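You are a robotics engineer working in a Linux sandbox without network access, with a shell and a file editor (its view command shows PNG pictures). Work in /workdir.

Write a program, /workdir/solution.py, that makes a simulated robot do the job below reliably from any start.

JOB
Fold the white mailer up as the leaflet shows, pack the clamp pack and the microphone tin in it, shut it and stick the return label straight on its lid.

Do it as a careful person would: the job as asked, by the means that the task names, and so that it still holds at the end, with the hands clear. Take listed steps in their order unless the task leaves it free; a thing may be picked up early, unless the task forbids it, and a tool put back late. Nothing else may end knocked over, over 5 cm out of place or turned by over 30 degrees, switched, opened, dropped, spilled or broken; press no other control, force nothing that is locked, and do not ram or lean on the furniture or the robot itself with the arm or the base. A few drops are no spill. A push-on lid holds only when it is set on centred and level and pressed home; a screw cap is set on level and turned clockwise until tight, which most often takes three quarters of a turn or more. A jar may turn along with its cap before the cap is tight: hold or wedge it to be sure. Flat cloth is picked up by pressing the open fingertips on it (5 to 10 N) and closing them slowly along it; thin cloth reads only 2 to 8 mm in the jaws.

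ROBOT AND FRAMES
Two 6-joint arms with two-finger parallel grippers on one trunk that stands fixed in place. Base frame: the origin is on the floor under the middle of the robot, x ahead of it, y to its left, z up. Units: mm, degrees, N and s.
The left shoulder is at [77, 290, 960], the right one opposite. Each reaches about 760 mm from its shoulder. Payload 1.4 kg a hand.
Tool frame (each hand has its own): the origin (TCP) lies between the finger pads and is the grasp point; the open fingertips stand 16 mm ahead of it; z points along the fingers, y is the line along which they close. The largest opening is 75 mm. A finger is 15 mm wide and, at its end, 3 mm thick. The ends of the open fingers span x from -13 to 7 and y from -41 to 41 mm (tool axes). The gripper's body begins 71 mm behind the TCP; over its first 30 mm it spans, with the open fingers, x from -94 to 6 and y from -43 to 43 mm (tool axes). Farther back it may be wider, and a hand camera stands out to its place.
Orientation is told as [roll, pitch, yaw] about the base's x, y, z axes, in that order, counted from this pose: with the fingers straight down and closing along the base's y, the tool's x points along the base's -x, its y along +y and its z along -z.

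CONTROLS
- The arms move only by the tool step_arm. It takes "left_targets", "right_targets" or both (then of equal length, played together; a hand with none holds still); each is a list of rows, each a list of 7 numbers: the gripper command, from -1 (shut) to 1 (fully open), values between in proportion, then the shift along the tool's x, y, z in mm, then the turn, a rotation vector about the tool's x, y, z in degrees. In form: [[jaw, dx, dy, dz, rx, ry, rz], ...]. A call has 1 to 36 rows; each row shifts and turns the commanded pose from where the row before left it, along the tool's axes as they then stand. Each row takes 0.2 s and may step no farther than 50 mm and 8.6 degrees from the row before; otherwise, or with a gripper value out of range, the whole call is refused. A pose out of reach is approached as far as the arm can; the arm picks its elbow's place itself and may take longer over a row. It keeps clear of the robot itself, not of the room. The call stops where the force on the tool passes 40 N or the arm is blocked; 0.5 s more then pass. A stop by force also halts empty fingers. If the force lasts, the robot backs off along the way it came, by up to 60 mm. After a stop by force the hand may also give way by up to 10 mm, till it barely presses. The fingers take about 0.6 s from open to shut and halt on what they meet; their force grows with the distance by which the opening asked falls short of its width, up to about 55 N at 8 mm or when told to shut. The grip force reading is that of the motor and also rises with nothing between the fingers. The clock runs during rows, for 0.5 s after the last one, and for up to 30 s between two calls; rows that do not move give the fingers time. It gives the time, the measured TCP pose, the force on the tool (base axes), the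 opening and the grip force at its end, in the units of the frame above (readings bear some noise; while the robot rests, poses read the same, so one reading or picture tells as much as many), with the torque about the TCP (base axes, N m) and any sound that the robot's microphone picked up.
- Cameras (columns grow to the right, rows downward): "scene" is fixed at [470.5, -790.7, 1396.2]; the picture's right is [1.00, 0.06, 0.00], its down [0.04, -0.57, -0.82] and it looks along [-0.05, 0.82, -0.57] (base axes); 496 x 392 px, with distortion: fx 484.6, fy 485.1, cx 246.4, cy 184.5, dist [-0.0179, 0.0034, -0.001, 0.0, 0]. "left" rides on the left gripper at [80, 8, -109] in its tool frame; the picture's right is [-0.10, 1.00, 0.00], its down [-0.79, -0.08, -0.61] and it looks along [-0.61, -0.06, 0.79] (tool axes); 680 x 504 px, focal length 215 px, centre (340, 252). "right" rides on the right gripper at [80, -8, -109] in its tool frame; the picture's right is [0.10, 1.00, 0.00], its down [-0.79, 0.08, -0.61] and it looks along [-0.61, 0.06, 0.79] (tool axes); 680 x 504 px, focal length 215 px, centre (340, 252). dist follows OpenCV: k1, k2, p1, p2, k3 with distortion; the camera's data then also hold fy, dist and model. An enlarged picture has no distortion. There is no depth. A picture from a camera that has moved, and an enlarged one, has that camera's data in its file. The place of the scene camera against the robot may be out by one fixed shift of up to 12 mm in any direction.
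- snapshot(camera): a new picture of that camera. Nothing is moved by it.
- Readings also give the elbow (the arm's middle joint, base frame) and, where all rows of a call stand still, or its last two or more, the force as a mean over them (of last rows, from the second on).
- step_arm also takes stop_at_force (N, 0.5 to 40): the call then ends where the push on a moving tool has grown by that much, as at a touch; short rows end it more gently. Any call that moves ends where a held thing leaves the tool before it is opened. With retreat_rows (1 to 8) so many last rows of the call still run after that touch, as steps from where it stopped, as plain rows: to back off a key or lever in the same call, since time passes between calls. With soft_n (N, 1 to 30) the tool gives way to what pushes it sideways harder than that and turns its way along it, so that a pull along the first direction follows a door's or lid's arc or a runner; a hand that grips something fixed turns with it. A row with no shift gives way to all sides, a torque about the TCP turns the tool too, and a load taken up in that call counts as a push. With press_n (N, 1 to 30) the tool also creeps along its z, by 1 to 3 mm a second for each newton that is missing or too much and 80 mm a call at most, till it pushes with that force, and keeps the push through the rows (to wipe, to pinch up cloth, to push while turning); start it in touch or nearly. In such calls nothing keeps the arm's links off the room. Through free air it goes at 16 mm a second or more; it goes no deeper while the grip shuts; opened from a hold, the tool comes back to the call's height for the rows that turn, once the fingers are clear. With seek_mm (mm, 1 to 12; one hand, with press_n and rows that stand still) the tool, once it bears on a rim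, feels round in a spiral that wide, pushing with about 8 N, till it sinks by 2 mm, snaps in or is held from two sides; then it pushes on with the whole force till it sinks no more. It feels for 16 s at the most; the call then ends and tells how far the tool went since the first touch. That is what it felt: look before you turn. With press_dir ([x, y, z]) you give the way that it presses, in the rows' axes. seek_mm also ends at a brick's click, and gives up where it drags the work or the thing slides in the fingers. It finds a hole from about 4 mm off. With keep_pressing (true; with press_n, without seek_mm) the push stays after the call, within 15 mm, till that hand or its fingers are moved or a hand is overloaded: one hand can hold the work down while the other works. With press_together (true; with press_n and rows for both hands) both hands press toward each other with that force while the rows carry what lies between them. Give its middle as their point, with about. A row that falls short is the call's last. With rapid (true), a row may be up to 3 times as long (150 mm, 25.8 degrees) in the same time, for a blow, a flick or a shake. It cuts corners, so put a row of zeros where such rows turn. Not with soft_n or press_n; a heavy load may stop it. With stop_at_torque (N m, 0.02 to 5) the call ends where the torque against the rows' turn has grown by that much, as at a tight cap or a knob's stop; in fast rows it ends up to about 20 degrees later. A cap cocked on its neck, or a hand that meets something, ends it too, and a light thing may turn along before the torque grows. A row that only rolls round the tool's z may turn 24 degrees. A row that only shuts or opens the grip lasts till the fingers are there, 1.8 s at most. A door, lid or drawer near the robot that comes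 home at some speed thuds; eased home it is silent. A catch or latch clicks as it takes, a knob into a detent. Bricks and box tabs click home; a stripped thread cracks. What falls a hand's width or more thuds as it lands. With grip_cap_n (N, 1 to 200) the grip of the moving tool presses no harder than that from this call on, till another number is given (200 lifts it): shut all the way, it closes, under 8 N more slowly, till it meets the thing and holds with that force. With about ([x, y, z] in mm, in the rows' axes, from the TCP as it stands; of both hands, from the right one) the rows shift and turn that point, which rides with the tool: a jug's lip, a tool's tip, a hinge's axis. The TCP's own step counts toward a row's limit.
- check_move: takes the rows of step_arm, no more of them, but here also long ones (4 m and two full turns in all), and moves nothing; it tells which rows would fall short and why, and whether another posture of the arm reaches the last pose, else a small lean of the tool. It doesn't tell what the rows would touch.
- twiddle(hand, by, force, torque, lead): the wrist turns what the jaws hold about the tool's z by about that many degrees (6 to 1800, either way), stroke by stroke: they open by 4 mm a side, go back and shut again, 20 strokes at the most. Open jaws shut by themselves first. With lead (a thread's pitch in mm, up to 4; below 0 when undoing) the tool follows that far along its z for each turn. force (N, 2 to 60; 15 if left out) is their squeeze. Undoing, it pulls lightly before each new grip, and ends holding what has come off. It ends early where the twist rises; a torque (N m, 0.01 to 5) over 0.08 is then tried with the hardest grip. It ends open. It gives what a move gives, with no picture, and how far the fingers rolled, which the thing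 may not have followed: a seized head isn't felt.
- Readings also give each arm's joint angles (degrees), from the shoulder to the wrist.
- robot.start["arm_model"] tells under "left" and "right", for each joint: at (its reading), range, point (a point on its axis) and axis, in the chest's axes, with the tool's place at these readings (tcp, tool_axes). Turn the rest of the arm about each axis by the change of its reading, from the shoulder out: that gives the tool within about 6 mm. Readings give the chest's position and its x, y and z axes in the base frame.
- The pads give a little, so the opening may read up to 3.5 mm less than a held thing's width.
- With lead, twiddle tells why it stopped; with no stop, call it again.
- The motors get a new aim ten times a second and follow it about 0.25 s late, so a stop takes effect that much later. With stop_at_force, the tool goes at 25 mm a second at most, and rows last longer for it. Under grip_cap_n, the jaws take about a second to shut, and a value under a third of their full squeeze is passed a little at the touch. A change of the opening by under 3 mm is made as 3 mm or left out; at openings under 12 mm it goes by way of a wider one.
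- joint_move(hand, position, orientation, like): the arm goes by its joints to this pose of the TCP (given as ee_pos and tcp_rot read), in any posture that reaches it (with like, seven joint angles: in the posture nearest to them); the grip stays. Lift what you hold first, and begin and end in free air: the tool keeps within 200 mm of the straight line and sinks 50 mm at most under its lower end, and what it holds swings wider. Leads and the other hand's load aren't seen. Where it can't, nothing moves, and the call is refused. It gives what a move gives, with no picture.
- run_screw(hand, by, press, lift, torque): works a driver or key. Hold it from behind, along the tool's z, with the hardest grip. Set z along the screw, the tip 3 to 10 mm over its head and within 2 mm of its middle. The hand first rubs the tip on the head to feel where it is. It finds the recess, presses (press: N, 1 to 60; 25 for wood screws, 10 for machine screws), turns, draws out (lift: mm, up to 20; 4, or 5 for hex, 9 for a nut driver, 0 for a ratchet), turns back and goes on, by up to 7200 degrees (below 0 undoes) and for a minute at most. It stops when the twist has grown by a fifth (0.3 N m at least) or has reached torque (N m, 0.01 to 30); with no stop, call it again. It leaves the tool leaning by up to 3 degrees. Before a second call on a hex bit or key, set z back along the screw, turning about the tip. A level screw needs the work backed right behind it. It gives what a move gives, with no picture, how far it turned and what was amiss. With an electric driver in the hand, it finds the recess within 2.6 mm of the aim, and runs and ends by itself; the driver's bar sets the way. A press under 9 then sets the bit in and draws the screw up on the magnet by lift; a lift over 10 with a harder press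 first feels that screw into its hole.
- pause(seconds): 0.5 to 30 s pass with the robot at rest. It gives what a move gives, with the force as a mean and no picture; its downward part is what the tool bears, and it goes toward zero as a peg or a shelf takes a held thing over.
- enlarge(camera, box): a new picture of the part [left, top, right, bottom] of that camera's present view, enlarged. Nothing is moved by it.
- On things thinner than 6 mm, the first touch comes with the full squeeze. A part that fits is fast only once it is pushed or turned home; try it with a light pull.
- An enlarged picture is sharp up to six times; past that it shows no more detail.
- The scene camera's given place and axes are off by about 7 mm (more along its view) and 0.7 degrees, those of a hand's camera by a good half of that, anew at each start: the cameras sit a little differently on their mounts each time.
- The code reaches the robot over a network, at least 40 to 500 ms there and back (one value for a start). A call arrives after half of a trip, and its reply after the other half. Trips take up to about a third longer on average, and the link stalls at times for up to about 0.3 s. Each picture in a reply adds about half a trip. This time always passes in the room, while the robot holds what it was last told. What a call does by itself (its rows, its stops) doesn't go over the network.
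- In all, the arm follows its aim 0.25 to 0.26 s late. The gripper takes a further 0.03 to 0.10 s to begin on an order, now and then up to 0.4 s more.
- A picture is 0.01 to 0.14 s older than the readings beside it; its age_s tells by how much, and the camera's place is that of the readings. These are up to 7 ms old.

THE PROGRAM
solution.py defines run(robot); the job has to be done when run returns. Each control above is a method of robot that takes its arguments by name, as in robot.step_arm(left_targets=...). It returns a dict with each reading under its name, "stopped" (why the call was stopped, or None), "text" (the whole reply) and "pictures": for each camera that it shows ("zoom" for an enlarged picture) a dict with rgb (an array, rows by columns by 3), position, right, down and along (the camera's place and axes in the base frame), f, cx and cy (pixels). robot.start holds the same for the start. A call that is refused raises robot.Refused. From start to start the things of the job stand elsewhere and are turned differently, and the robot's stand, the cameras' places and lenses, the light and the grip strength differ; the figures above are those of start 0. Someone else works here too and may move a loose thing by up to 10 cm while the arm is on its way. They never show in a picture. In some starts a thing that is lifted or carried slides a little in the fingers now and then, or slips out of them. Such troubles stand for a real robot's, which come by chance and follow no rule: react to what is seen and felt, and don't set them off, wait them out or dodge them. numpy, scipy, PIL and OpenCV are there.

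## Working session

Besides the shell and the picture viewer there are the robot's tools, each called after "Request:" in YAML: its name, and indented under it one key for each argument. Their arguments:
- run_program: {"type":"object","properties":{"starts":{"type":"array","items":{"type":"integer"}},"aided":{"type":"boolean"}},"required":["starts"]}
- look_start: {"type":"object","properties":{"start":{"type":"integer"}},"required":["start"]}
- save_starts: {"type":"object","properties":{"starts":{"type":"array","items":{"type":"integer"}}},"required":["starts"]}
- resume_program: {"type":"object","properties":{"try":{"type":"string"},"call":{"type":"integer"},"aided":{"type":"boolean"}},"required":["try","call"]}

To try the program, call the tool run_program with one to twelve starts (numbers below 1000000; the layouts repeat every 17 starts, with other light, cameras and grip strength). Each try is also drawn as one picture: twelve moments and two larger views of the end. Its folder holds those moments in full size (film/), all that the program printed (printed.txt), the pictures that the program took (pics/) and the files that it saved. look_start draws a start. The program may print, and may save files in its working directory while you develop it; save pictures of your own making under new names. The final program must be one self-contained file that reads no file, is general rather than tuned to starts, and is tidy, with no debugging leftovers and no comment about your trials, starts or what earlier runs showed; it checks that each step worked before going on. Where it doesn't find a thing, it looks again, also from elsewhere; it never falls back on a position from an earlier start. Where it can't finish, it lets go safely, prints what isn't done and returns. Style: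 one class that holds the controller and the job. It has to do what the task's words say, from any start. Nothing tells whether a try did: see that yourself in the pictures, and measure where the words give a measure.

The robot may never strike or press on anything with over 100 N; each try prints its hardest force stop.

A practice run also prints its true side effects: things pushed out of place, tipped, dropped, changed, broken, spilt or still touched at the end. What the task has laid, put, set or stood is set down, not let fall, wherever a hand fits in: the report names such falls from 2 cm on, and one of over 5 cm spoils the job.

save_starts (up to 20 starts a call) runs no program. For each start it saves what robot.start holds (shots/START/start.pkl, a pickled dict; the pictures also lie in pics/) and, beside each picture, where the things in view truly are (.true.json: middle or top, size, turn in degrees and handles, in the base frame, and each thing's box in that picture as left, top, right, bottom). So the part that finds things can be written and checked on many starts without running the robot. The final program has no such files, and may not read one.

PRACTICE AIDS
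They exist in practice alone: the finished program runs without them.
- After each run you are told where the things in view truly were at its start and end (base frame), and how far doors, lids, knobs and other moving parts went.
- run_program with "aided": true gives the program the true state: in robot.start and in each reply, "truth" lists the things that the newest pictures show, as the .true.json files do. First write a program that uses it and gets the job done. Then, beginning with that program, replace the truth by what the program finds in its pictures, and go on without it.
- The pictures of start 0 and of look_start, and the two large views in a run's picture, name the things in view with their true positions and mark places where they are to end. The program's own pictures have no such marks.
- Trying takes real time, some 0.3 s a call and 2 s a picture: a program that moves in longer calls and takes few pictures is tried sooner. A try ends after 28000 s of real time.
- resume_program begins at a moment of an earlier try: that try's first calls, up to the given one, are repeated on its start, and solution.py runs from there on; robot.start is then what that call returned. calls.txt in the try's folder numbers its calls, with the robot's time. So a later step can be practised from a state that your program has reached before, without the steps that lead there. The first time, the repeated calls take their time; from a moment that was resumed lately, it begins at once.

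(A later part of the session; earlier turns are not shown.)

```bash
cd /workdir && ls && wc -l dev/*.py && cat mk.py
```

```text
dev
dev083
dry.py
ed.py
hist.py
hs.py
jd.py
lg.py
mk.py
out.sh
pics
runs
shots
show.py
solution.py
start0
sumr.py
tmp
tr.py
     2 dev/all.py
    76 dev/base.py
    17 dev/common.py
   486 dev/core.py
    96 dev/devtools.py
    15 dev/e1.py
    21 dev/e10.py
    33 dev/e11.py
    36 dev/e12.py
    19 dev/e13.py
    11 dev/e14.py
    23 dev/e15.py
     7 dev/e16.py
    22 dev/e17.py
    10 dev/e18.py
    36 dev/e19.py
    27 dev/e2.py
    11 dev/e20.py
    17 dev/e21.py
    26 dev/e22.py
     4 dev/e23.py
     7 dev/e24.py
    12 dev/e25.py
    12 dev/e26.py
    11 dev/e27.py
     5 dev/e28.py
     6 dev/e29.py
    29 dev/e3.py
     6 dev/e30.py
    20 dev/e31.py
     9 dev/e32.py
    17 dev/e33.py
    13 dev/e34.py
    19 dev/e35.py
    18 dev/e36.py
    11 dev/e37.py
     9 dev/e38.py
     8 dev/e39.py
    12 dev/e4.py
     3 dev/e40.py
    11 dev/e41.py
    19 dev/e42.py
    19 dev/e43.py
    20 dev/e5.py
    33 dev/e6.py
    17 dev/e7.py
    20 dev/e8.py
    20 dev/e9.py
   195 dev/fit.py
    68 dev/flat.py
   438 dev/fold.py
   402 dev/fold_076.py
   402 dev/fold_078.py
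   399 dev/fold_firm.py
   256 dev/fold_q.py
   273 dev/fold_q5.py
   228 dev/fold_w.py
   404 dev/job.py
    44 dev/kin.py
   125 dev/plan.py
    82 dev/see.py
    65 dev/things.py
  4762 total
import sys,base64,glob,pickle
# mk.py exp.py [run:call]
src=''.join(open('/workdir/dev/'+f).read() for f in ('core.py','see.py','fit.py','things.py','fold.py','job.py','devtools.py'))
mark=b''
if len(sys.argv)>2:
    r,c=sys.argv[2].split(':'); d=sorted(glob.glob('/workdir/runs/'+r) or glob.glob('/workdir/runs/'+r+'*'))[-1]; S=pickle.load(open(d+'/snap.pkl','rb')); mark=pickle.dumps(S[int(c)])
src+=f'\nMARK={base64.b64encode(mark).decode()!r}\n'+open(sys.argv[1]).read()
compile(src,'solution.py','exec'); open('/workdir/solution.py','w').write(src)
```

```bash
cd /workdir && cat dev/core.py
```

```text
import re
from contextlib import suppress
from functools import partial
from itertools import islice, product

import numpy as np
import cv2
from scipy.ndimage import distance_transform_edt
from scipy.optimize import least_squares
from scipy.spatial.transform import Rotation

HANDS = ('left', 'right')
SIDE = {'left': 1, 'right': -1}
OTHER = {'left': 'right', 'right': 'left'}
JOINTS = [0, 1, 3, 4, 5, 6]
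DOWN = np.diag([-1.0, 1.0, -1.0])
TIP = np.array([1.0, 0.0, 16.0])
STIFFNESS = np.array([80.0, 80.0, 80.0, 10.0, 10.0, 10.0])
TABLE = 740.0
CARD = 3.0
OPEN = 75.0
LID_TOP = 58.0
THING_TOP = 760.5
LABEL_TOP = 815.5
PACKING_LEAN = 29.0
FLAP_BEND = 114.0
HALF_OUTLINE = [(260.3, 0), (260.3, 46), (258.8, 53.5), (254, 61.2), (246.5, 66.1), (239, 67.6), (210, 67.6), (209.5, 73.1),
                (202.5, 73.2), (185.5, 120.4), (154.2, 120.4), (141.4, 112.6), (130.8, 104.6), (122.1, 96.1), (116, 87.3),
                (113, 80.2), (107, 81.3), (105.6, 102.7), (91.3, 127.6), (59.2, 127.7), (55, 123.6), (53.3, 123.6), (53.3, 141.4),
                (49.1, 141.8), (45.9, 202.5), (10.3, 202.5), (7.8, 205.6), (-7.8, 205.6), (-10.3, 202.5), (-45.9, 202.5),
                (-49.1, 141.8), (-53.3, 141.4), (-53.3, 123.6), (-55, 123.6), (-59.2, 127.7), (-91.3, 127.6), (-105.6, 102.7),
                (-107, 81.3), (-109, 80.8), (-109, 11), (-103.4, 9.4), (-99.4, 5.4), (-98, 0)]
OUTLINE = np.array(HALF_OUTLINE + [(u, -v) for u, v in HALF_OUTLINE[-2:0:-1]])

UP = np.array([0.0, 0.0, 1.0])
CELL = 3.0
MAP = np.stack(np.meshgrid(np.arange(60, 820, CELL), np.arange(-570, 571, CELL), TABLE, indexing='ij'), -1)[:, :, 0]

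# The panels of the blank, lying flat: u runs from the front wall to the lid and v to the left.
# name: (the panel that it hangs on, a point of its crease, the way it extends from there, its outline)
PANELS = {
    'base': (None, (0, 0), (0, 0), [(51.4, 83.3), (-51.4, 83.3), (-51.4, -83.3), (51.4, -83.3)]),
    'front': ('base', (-51.4, 0), (-1, 0), [(-51.4, 80.8), (-109, 80.8), (-109, -80.8), (-51.4, -80.8)]),
    'back': ('base', (51.4, 0), (1, 0), [(108.6, 80.8), (51.4, 80.8), (51.4, -80.8), (108.6, -80.8)]),
    'lid': ('back', (108.6, 0), (1, 0), [(208.5, 73.1), (108.6, 73.1), (108.6, -73.1), (208.5, -73.1)]),
    'flap': ('lid', (208.5, 0), (1, 0), [(260.3, 46), (254, 61.2), (239, 67.6), (208.5, 67.6), (208.5, -67.6), (239, -67.6),
                                         (254, -61.2), (260.3, -46)])}
for hand, side in SIDE.items():
    for name, parent, crease, outline in (
            ('front ear', 'front', 80, [(-55, 80), (-55, 124), (-59.2, 127.7), (-91.3, 127.6), (-105.6, 102.7), (-107, 80)]),
            ('back ear', 'back', 80, [(107, 80), (105.6, 102.7), (91.3, 127.6), (59.2, 127.7), (55, 124), (55, 80)]),
            ('outer', 'base', 83.3, [(53.3, 83.3), (53.3, 140.3), (-53.3, 140.3), (-53.3, 83.3)]),
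            ('top', hand + ' outer', 140.3, [(49.1, 140.3), (49.1, 147.1), (-49.1, 147.1), (-49.1, 140.3)]),
            ('inner', hand + ' top', 147.1, [(49, 147.1), (45.9, 202.5), (-45.9, 202.5), (-49, 147.1)]),
            ('wing', 'lid', 71.7, [(203, 71.7), (185.5, 120.4), (154.2, 120.4), (130.8, 104.6), (116, 87.3), (110, 71.7)])):
        PANELS[hand + ' ' + name] = (parent, (0, side * crease), (0, side), [(u, side * v) for u, v in outline][::side])

# name: (its outline from above, the weights of red, green and blue that bring it out)
RECTANGLE = np.array([(1, 1), (-1, 1), (-1, -1), (1, -1)]) / 2
THINGS = {'clamp pack': (RECTANGLE * (56, 40), (1.6, 0, -1.6)),
          'microphone tin': (24 * np.array([(np.cos(a), np.sin(a)) for a in np.radians(range(0, 360, 10))]), (-5, 3, 2)),
          'return label': (RECTANGLE * (85, 60), (0, 0, 1.1))}


def turn(x=0.0, y=0.0, z=0.0):
    """The rotation matrix of a rotation vector in degrees."""
    return Rotation.from_rotvec([x, y, z], degrees=True).as_matrix()


def turn_of(R):
    """The rotation vector, in degrees, of a rotation matrix."""
    return Rotation.from_matrix(R).as_rotvec(degrees=True)


def unit(v):
    return np.asarray(v, float) / np.linalg.norm(v)


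class MailerJob:
    def __init__(self, robot):
        self.robot = robot
        self.state = robot.start
        self.arm = {h: self.read_arm(h) for h in HANDS}
        self.offset = {h: np.zeros(6) for h in HANDS}
        self.command = {h: self.reading(h) for h in HANDS}
        self.goal = {h: self.full(self.tip(h)) for h in HANDS}
        self.jaw = {h: self.state[h + '_grip_width'] for h in HANDS}
        self.given_mount = {}
        for h in HANDS:
            p, R = self.reading(h)
            cp, cR = self.given_camera(self.state['pictures'][h])
            self.given_mount[h] = (R.T @ (cp - p), R.T @ cR)
        self.mount = dict(self.given_mount)
        self.white, self.lens = {}, {}
        for camera, picture in self.state['pictures'].items():
            rgb = cv2.blur(picture['rgb'], (3, 3))
            self.white[camera] = np.median(rgb[rgb[..., 2] >= np.percentile(rgb[..., 2], 97)], axis=0).astype(np.float32)
            self.lens[camera] = dict(zip('pR', self.given_camera(picture)), size=np.array(rgb.shape[1::-1]),
                                     **{key: picture[key] for key in ('f', 'cx', 'cy')})
        self.box_p, self.box_R = np.zeros(3), np.eye(3)
        self.angle = dict.fromkeys(PANELS, 0.0)
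        self.rim = self.blank_edges()
        self.carries = np.array([[self.hangs_on(b, a) for b in PANELS] for a in PANELS])
        self.grips = {}
        self.clicks = 0
        self.adrift = set()
        self.views = []
        self.room = None

    def call(self, control, **arguments):
        try:
            reply = getattr(self.robot, control)(**arguments)
        except self.robot.Refused as refusal:
            raise RuntimeError(str(refusal))
        self.clicks += 'click' in reply['text']
        return reply

    # ---------------------------------------------------------------- kinematics

    def read_arm(self, hand):
        model = self.state['arm_model'][hand]
        chest = np.array(self.state['chest position'])
        axis = np.array([unit(a) for a in np.array(model['axis'])[JOINTS]])
        low, high = np.array(model['range'])[JOINTS].T
        return dict(at=np.array(model['at'])[JOINTS], low=low, high=high, axis=axis,
                    point=np.array(model['point'])[JOINTS] + chest,
                    cross=np.array([np.cross(np.eye(3), a) for a in axis]), tcp=np.array(model['tcp']) + chest,
                    tool=Rotation.from_matrix(np.array(model['tool_axes']).T).as_matrix())

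    def chain(self, hand, q):
        """The TCP's pose and the joints' points and axes at these joint angles."""
        arm = self.arm[hand]
        R, t = np.eye(3), np.zeros(3)
        points, axes = [], []
        for K, a, p, d in zip(arm['cross'], arm['axis'], arm['point'], np.radians(q - arm['at'])):
            points.append(R @ p + t)
            axes.append(R @ a)
            M = np.eye(3) + np.sin(d) * K + (1 - np.cos(d)) * K @ K
            t = t + R @ (p - M @ p)
            R = R @ M
        return R @ arm['tcp'] + t, R @ arm['tool'], np.array(points), np.array(axes)

    def solve(self, hand, p, R, q):
        """Joint angles near q for a TCP pose, and by how many mm the pose is missed."""
        arm = self.arm[hand]
        for _ in range(60):
            pq, Rq, points, axes = self.chain(hand, q)
            e = np.r_[p - pq, 150 * np.radians(turn_of(R @ Rq.T))]
            miss = np.linalg.norm(e)
            if miss < 0.05:
                break
            J = np.hstack([np.cross(axes, pq - points), 150 * axes]).T
            dq = np.degrees(J.T @ np.linalg.solve(J @ J.T + (20 + miss) * np.eye(6), e))
            new = np.clip(q + dq * min(1, 25 / np.abs(dq).max()), arm['low'], arm['high'])
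            if np.abs(new - q).max() < 0.005:
                break
            q = new
        return q, miss

    def margin(self, hand, q):
        return min((q - self.arm[hand]['low']).min(), (self.arm[hand]['high'] - q).min())

    def joints(self, hand):
        return np.array(self.state[hand + '_joint angles'])[JOINTS]

    def reading(self, hand):
        R = Rotation.from_euler('xyz', self.state[hand + '_tcp_rot'], degrees=True).as_matrix() @ DOWN
        return np.array(self.state[hand + '_ee_pos']), R

    def corrected(self, hand, p, R, q, offset):
        """The true TCP pose that belongs to a pose and joint angles as they are read."""
        p0, R0 = self.chain(hand, q)[:2]
        p1, R1 = self.chain(hand, q + offset)[:2]
        return p + p1 - p0, R1 @ R0.T @ R

    def tip(self, hand):
        """The true pose of the point between the fingertips."""
        p, R = self.corrected(hand, *self.reading(hand), self.joints(hand), self.offset[hand])
        return p + R @ TIP, R

    # ---------------------------------------------------------------- motion

    def track(self, hand, poses, step, swing):
        """The TCP commands, row by row, that take the fingertips through these true poses, or None.

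        A pose is a place and an orientation; the force and torque that the tips are to exert and the opening may follow.
        """
        p0, R0, W0 = self.goal[hand]
        jaw0 = self.jaw[hand]
        q = self.joints(hand) + self.offset[hand]
        out = []
        for pose in poses:
            p1, R1, W1 = self.full(pose)
            jaw1 = pose[3] if len(pose) > 3 else jaw0
            w = turn_of(R0.T @ R1)
            rows = np.linalg.norm(w) / swing + np.linalg.norm(W1 - W0) / 5
            n = max(1, int(np.ceil(max(rows, np.linalg.norm(p1 - p0) / step))))
            for s in np.arange(1, n + 1) / n:
                p, R, W = p0 + s * (p1 - p0), R0 @ turn(*(s * w)), W0 + s * (W1 - W0)
                q, miss = self.solve(hand, p - R @ TIP, R, q)
                points, axes = self.chain(hand, q)[2:]
                torques = np.cross(axes, (p - points) / 1000) @ W[:3] + axes @ W[3:]
                aim = q - self.offset[hand] + np.degrees(torques / STIFFNESS)
                if miss > 1.0 or self.margin(hand, aim) < 1.0:
                    return None
                out.append((*self.chain(hand, aim)[:2], jaw0 + s * (jaw1 - jaw0)))
            p0, R0, W0, jaw0 = p1, R1, W1, jaw1
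        return out

    @staticmethod
    def full(pose):
        load = pose[2] if len(pose) > 2 else []
        return np.array(pose[0], float), pose[1], np.r_[load, np.zeros(6 - len(load))]

    def rows(self, aims, longest=1):
        """The rows that take the hands' commands through a list of aims, and for each row the aim that it leads to."""
        rows, index, command = {h: [] for h in aims[0]}, [], dict(self.command)
        for k, aim in enumerate(aims):
            steps = {h: (p - command[h][0], turn_of(command[h][1].T @ R)) for h, (p, R, _) in aim.items()}
            parts = 1 + int(max(max(np.linalg.norm(d) / 48, np.linalg.norm(w) / 8.5) for d, w in steps.values()) / longest)
            for h, (d, w) in steps.items():
                for i in range(parts):
                    R = command[h][1] @ turn(*(w * i / parts))
                    row = np.r_[np.clip(aim[h][2] / 37.5 - 1, -1, 1), R.T @ d / parts, w / parts]
                    rows[h].append([round(float(x), 5) for x in row])
                command[h] = aim[h][:2]
            index += [k] * parts
        return rows, index

    def hindrance(self, hand, poses):
        """What keeps the hand from going through these poses; empty if nothing does."""
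        aims = self.track(hand, poses, 40, 8)
        if aims is None:
            return 'out of reach'
        rows = self.rows([{hand: aim} for aim in aims[::-1 - len(aims) // 36][::-1]], longest=100)[0]
        text = self.call('check_move', **{hand + '_targets': rows[hand]})['text']
        return text if 'short' in text else ''

    def reaches(self, hand, poses):
        return not self.hindrance(hand, poses)

    def off_body(self, hand, poses):
        """These poses, with the hand leaning away from the robot by as much as keeps it off the robot's body."""
        if any(min(p[0], p[0] - 130 * R[0, 2]) < 265 and p[2] < TABLE + 200 for p, R, *_ in poses):
            for lean in range(0, 19, 3):
                leaning = [(p, turn(y=lean) @ R, *more) for p, R, *more in poses]
                hindrance = self.hindrance(hand, leaning)
                if hindrance == 'out of reach':
                    break
                if 'body' not in hindrance:
                    if lean: self.log('   dodge', hand, lean)  # dev
                    return leaning
        return poses

    def move(self, left=None, right=None, jaw=None, step=30.0, swing=7.0, rest=0, **options):
        """Take the fingertips of one hand or both through lists of true poses; raises RuntimeError if they are stopped."""
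        self.jaw.update(jaw or {})
        paths = {h: self.off_body(h, poses) for h, poses in zip(HANDS, (left, right)) if poses is not None}
        tracks = {h: self.track(h, poses, step, swing) for h, poses in paths.items()}
        if any(t is None for t in tracks.values()):
            raise RuntimeError('a pose is out of reach')
        still = {h: (*self.command[h], self.jaw[h]) for h in HANDS}
        aims = [{h: t[min(k, len(t) - 1)] if t else still[h] for h, t in tracks.items()}
                for k in range(max(map(len, tracks.values())) + rest)]
        goals = {**self.goal, **{h: self.full(path[-1]) for h, path in paths.items() if path}}
        while aims:
            rows, index = self.rows(aims)
            done = index[36] if len(index) > 36 else len(aims)
            self.state = self.call('step_arm', **{h + '_targets': r[:np.searchsorted(index, done)] for h, r in rows.items()}, **options)
            stop = self.state['stopped'] or ''.join(re.findall('.*out of reach.*', self.state['text']))
            if not stop:
                for h, (p, R, width) in aims[done - 1].items():
                    self.command[h], self.jaw[h] = (p, R), width
                aims = aims[done:]
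                continue
            row = re.search(r'row (\d+)', stop)
            done = index[min(int(row.group(1)), len(index)) - 1] if row else 0
            short = re.search(r'short by ([\d.]+) mm and ([\d.]+) degrees', stop)
            near = not self.state['stopped'] and short and float(short.group(1)) < 12 and float(short.group(2)) < 7
            for h in HANDS if self.state['stopped'] else rows:
                self.command[h], self.goal[h] = aims[done][h][:2] if near else self.reading(h), self.full(self.tip(h))
                self.jaw[h] = aims[done].get(h, still[h])[2]
                self.adrift.add(h)
            if not near and 'left the tool' not in stop:
                raise RuntimeError(stop)
            aims = [{**still, **aim} for aim in aims[done + bool(near):]]
        self.goal = goals

    def anchor(self, hand):
        """After a stop the commanded pose is known only roughly; in free air, set it outright."""
        if hand in self.adrift:
            p, R = self.command[hand]
            with suppress(RuntimeError):
                self.state = self.call('joint_move', hand=hand, position=p.tolist(), like=list(self.state[hand + '_joint angles']),
                                       orientation=Rotation.from_matrix(R @ DOWN).as_euler('xyz', degrees=True).tolist())
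                self.adrift.discard(hand)

    def go(self, hand, *poses, jaw=None, **options):
        self.move(**{hand: list(poses)}, jaw=None if jaw is None else {hand: jaw}, **options)

    def settle(self, hand, p, R, within=1.0, tries=3):
        """Bring the fingertips to a pose, making up for the joints' friction."""
        for _ in range(tries):
            error = p - self.tip(hand)[0]
            if np.linalg.norm(error) < within:
                break
            self.go(hand, (self.goal[hand][0] + error, R, self.goal[hand][2]), rest=1)

    def touch(self, hand, p, R, load):
        """The end of a path that comes gently onto a surface at p and then leans on it with this load."""
        load = self.full((p, R, load))[2]
        way = unit(load[:3])
        return ([(p - d * way, R) for d in (14, 9, 6, 4, 2, 0)] + [(p, R, load * f / np.linalg.norm(load[:3])) for f in (1, 2, 3, 3)]
                + [(p, R, load)])

    def width(self, hand):
        return self.state[hand + '_grip_width']

    def at(self, u, v, z):
        """The place in the room of a point in the mailer's frame, z above the table."""
        return self.box_p + self.box_R @ np.array([u, v, z], float)

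    def local(self, p):
        return self.box_R.T @ (p - self.box_p)

    # ---------------------------------------------------------------- cameras

    @staticmethod
    def given_camera(picture):
        axes = np.c_[picture['right'], picture['down'], picture['along']]
        return np.array(picture['position']), Rotation.from_matrix(axes).as_matrix()

    def camera(self, hand):
        p, R = self.tip(hand)
        return p + R @ (self.mount[hand][0] - TIP), R @ self.mount[hand][1]

    def look(self, camera, box=None):
        """A new picture, with the camera's pose as well as it is known."""
        if box is None:
            reply = self.call('snapshot', camera=camera)
        else:
            reply = self.call('enlarge', camera=camera, box=[int(round(b)) for b in box])
        picture = dict(next(iter(reply['pictures'].values())), camera=camera)
        picture['p'], picture['R'] = self.given_camera(picture)
        if camera != 'scene':
            picture['p'], picture['R'] = self.camera(camera)
        self.on_look(camera, picture, reply)
        return picture

    @staticmethod
    def project(picture, points):
        X = (np.asarray(points, float) - picture['p']) @ picture['R']
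        return np.array([picture['cx'], picture['cy']]) + picture['f'] * X[..., :2] / np.maximum(X[..., 2:], 1.0)

    @staticmethod
    def sample(image, uv):
        uv = (uv - 0.5).astype(np.float32)
        return cv2.remap(image, uv[..., 0], uv[..., 1], cv2.INTER_LINEAR, borderMode=cv2.BORDER_CONSTANT,
                         borderValue=(np.nan,) * 4)

    @staticmethod
    def rim_points(outline, step=6.0):
        """Points along a closed outline, with their outward normals."""
        points, normals = [], []
        for a, b in zip(outline, np.roll(outline, -1, 0)):
            length = np.linalg.norm(b - a)
            if length >= 7:
                t = (b - a) / length
                n = max(1, int((length - 4) / step))
                for s in (np.arange(n) + 0.5) / n * (length - 4) + 2:
                    points.append(a + t * s)
                    normals.append([t[1], -t[0]])
        return np.array(points), np.array(normals)

    def fit_blank(self, picture, reaches=(30, 20, 12, 6, 4, 3, 3)):
        """The pose of the flat blank in the camera's axes, from its outline, and the number of points that fit."""
        R, t = picture['R'].T @ self.box_R, picture['R'].T @ (self.box_p - picture['p'])
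        rgb = cv2.GaussianBlur(picture['rgb'].astype(np.float32), (0, 0), 0.7)
        rim, normal = self.rim_points(OUTLINE)
        outward = np.c_[normal, np.zeros(len(rim))]
        f, centre = picture['f'], np.array([picture['cx'], picture['cy']])

        def pixel(X):
            return centre + f * X[:, :2] / np.maximum(X[:, 2:], 1.0)

        for reach in reaches:
            facing = (((-R.T @ t)[:2] - rim) * normal).sum(1) > 0
            P = np.c_[rim, np.where(facing, 0.0, CARD)]
            X = P @ R.T + t
            uv = pixel(X)
            n = (pixel(X + np.cross([0, 0, 1], outward) @ R.T) - uv) @ np.array([[0, -1], [1, 0]])
            n *= (np.sign(((pixel(X + outward @ R.T) - uv) * n).sum(1)) / (np.linalg.norm(n, axis=1) + 1e-9))[:, None]
            s = np.arange(-reach - 3, reach + 3.01, 0.5)
            strip = self.sample(rgb, uv[:, None] + s[None, :, None] * n[:, None])
            red, blue = strip[..., 0], strip[..., 2]
            fall = np.nan_to_num(blue[:, 4:-8] - blue[:, 8:-4])
            inside, outside = blue[:, :-12], blue[:, 12:]
            valid = (outside < 0.5 * inside) & (outside < 0.62 * red[:, 12:]) & (inside > 0.55 * red[:, :-12]) & (inside > 50)
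            k = (fall * valid * np.exp(-0.5 * (s[6:-6] / reach) ** 2)).argmax(1)
            i = np.arange(len(k))
            good = (fall[i, k] * valid[i, k] > 15) & (X[:, 2] > 20) & (k > 0) & (k < fall.shape[1] - 1)
            if good.sum() < 20:
                return R, t, 0
            k = np.clip(k, 1, fall.shape[1] - 2)
            a, b, c = fall[i, k - 1], fall[i, k], fall[i, k + 1]
            shift = s[6:-6][k] + 0.5 * np.clip(0.5 * (a - c) / np.minimum(a - 2 * b + c, -1e-3), -1, 1)
            seen, n, P = (uv + n * shift[:, None])[good], n[good], P[good]
            for _ in range(6):
                X = P @ R.T + t
                r = ((seen - pixel(X)) * n).sum(1)
                g = f * np.c_[n / X[:, 2:], -(n * X[:, :2]).sum(1) / X[:, 2] ** 2]
                J = np.c_[np.cross(X, g), g]
                w = 1 / (1 + (r / max(0.5, reach / 6)) ** 2)
                dx = np.linalg.solve(J.T @ (J * w[:, None]) + np.diag([1e3] * 3 + [1e-2] * 3), J.T @ (w * r))
                M = Rotation.from_rotvec(dx[:3]).as_matrix()
                R, t = M @ R, M @ t + dx[3:]
        return R, t, int((np.abs(r) < 1).sum())

    # ---------------------------------------------------------------- calibration

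    def stance(self, hand, p, lean=0.0, side=0.0, roll=0.0):
        """An orientation whose fingers lean away from the shoulder by `lean` and point to the left by `side`."""
        away = p - self.arm[hand]['point'][0]
        return turn(z=np.degrees(np.arctan2(away[1], away[0]))) @ turn(side, -lean) @ turn(z=roll) @ DOWN

    def park(self, hand):
        return np.array([250.0, 330.0 * SIDE[hand], 985.0]), DOWN

    def view_blank(self):
        """Views of the flat blank in many postures: the picture, the readings and the blank's pose in the camera's axes."""
        views = []
        middle = np.clip(self.box_p, [320, -40, TABLE], [440, 40, TABLE])
        for h, s in SIDE.items():
            for u, v, z, lean, side, roll in ((-20, 90, 130, 5, 0, 20), (10, 20, 120, 25, -15, -70), (0, 40, 90, 15, 20, -85),
                                              (0, 90, 100, 0, 0, 0), (30, 30, 130, 30, 0, 10), (30, 20, 90, 20, -15, 75),
                                              (20, 70, 110, 10, 15, 85), (0, 20, 80, 15, 0, 30)):
                p = middle + [u, s * v, z]
                poses = ((p, self.stance(h, p, lean + more, s * side, s * roll)) for more in (0, 8, 16))
                pose = next((pose for pose in poses if self.reaches(h, [pose])), None)
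                if pose:
                    self.go(h, pose, jaw=0, rest=1)
                    picture = self.look(h)
                    R, t, n = self.fit_blank(picture)
                    if n > 60:
                        views.append((picture, *self.reading(h), self.joints(h), R, t))
            self.go(h, self.park(h), step=40)
        return views

    def calibrate(self):
        """Find the joints' offsets, the hand cameras' mounts and the blank's pose from views of the blank, and map the table."""
        def errors(x, batches):
            out = [x[:24] * np.tile([1.5] * 3 + [0.6] * 3 + [0.2] * 3 + [1.5] * 3, 2), 0.02 * x[24:]]
            for h, y in zip(HANDS, (x[:12], x[12:24])):
                self.offset[h] = y[:6] + [0, 0, 0.7, -1.6, 0, 0]
                self.mount[h] = (self.given_mount[h][0] + y[6:9], turn(*y[9:]) @ self.given_mount[h][1])
            for (box_p, box_R, views), y in zip(batches, x[24:].reshape(-1, 3)):
                self.box_p, self.box_R = box_p + [y[0], y[1], 0], turn(z=y[2]) @ box_R
                for picture, p, R, q, R_seen, t_seen in views:
                    h = picture['camera']
                    p, R = self.corrected(h, p, R, q, self.offset[h])
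                    M = self.box_R @ R_seen.T @ (R @ self.mount[h][1]).T
                    out.append(np.r_[self.box_p - M @ R @ (self.mount[h][0] + self.mount[h][1] @ t_seen) - p, 3 * turn_of(M)])
                    picture['R'] = self.box_R @ R_seen.T
                    picture['p'] = self.box_p - picture['R'] @ t_seen
            return np.concatenate(out)

        known = dict(self.offset), dict(self.mount)
        views = self.view_blank()
        batches = self.views + [(self.box_p, self.box_R, views)]
        fit = least_squares(errors, np.zeros(24 + 3 * len(batches)), loss='soft_l1', f_scale=2.0, args=(batches,))
        misses = np.linalg.norm(errors(fit.x, batches)[len(fit.x):].reshape(-1, 6), axis=1)[-len(views):]
        self.log('calibrated on %d views to' % len(views), np.sort(misses)[-4:], fit.x[:24])
        fitting = [view for view, miss in zip(views, misses) if miss < 5]
        if min(sum(view[0]['camera'] == h for view in fitting) for h in HANDS) < 5:
            self.offset, self.mount = known
            raise RuntimeError('the views of the blank do not agree')
        self.views.append((*batches[-1][:2], fitting))
        for h in HANDS:
            self.goal[h] = self.full(self.tip(h))
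        self.survey([view[0] for view in fitting] + [self.look(h) for h in HANDS])

    def facing(self, fingers, camera):
        """The orientation with the fingers along one direction and the camera toward another (mailer's axes)."""
        z = unit(fingers)
        x = unit(camera - (camera @ z) * z)
        return self.box_R @ np.c_[x, np.cross(z, x), z]
```

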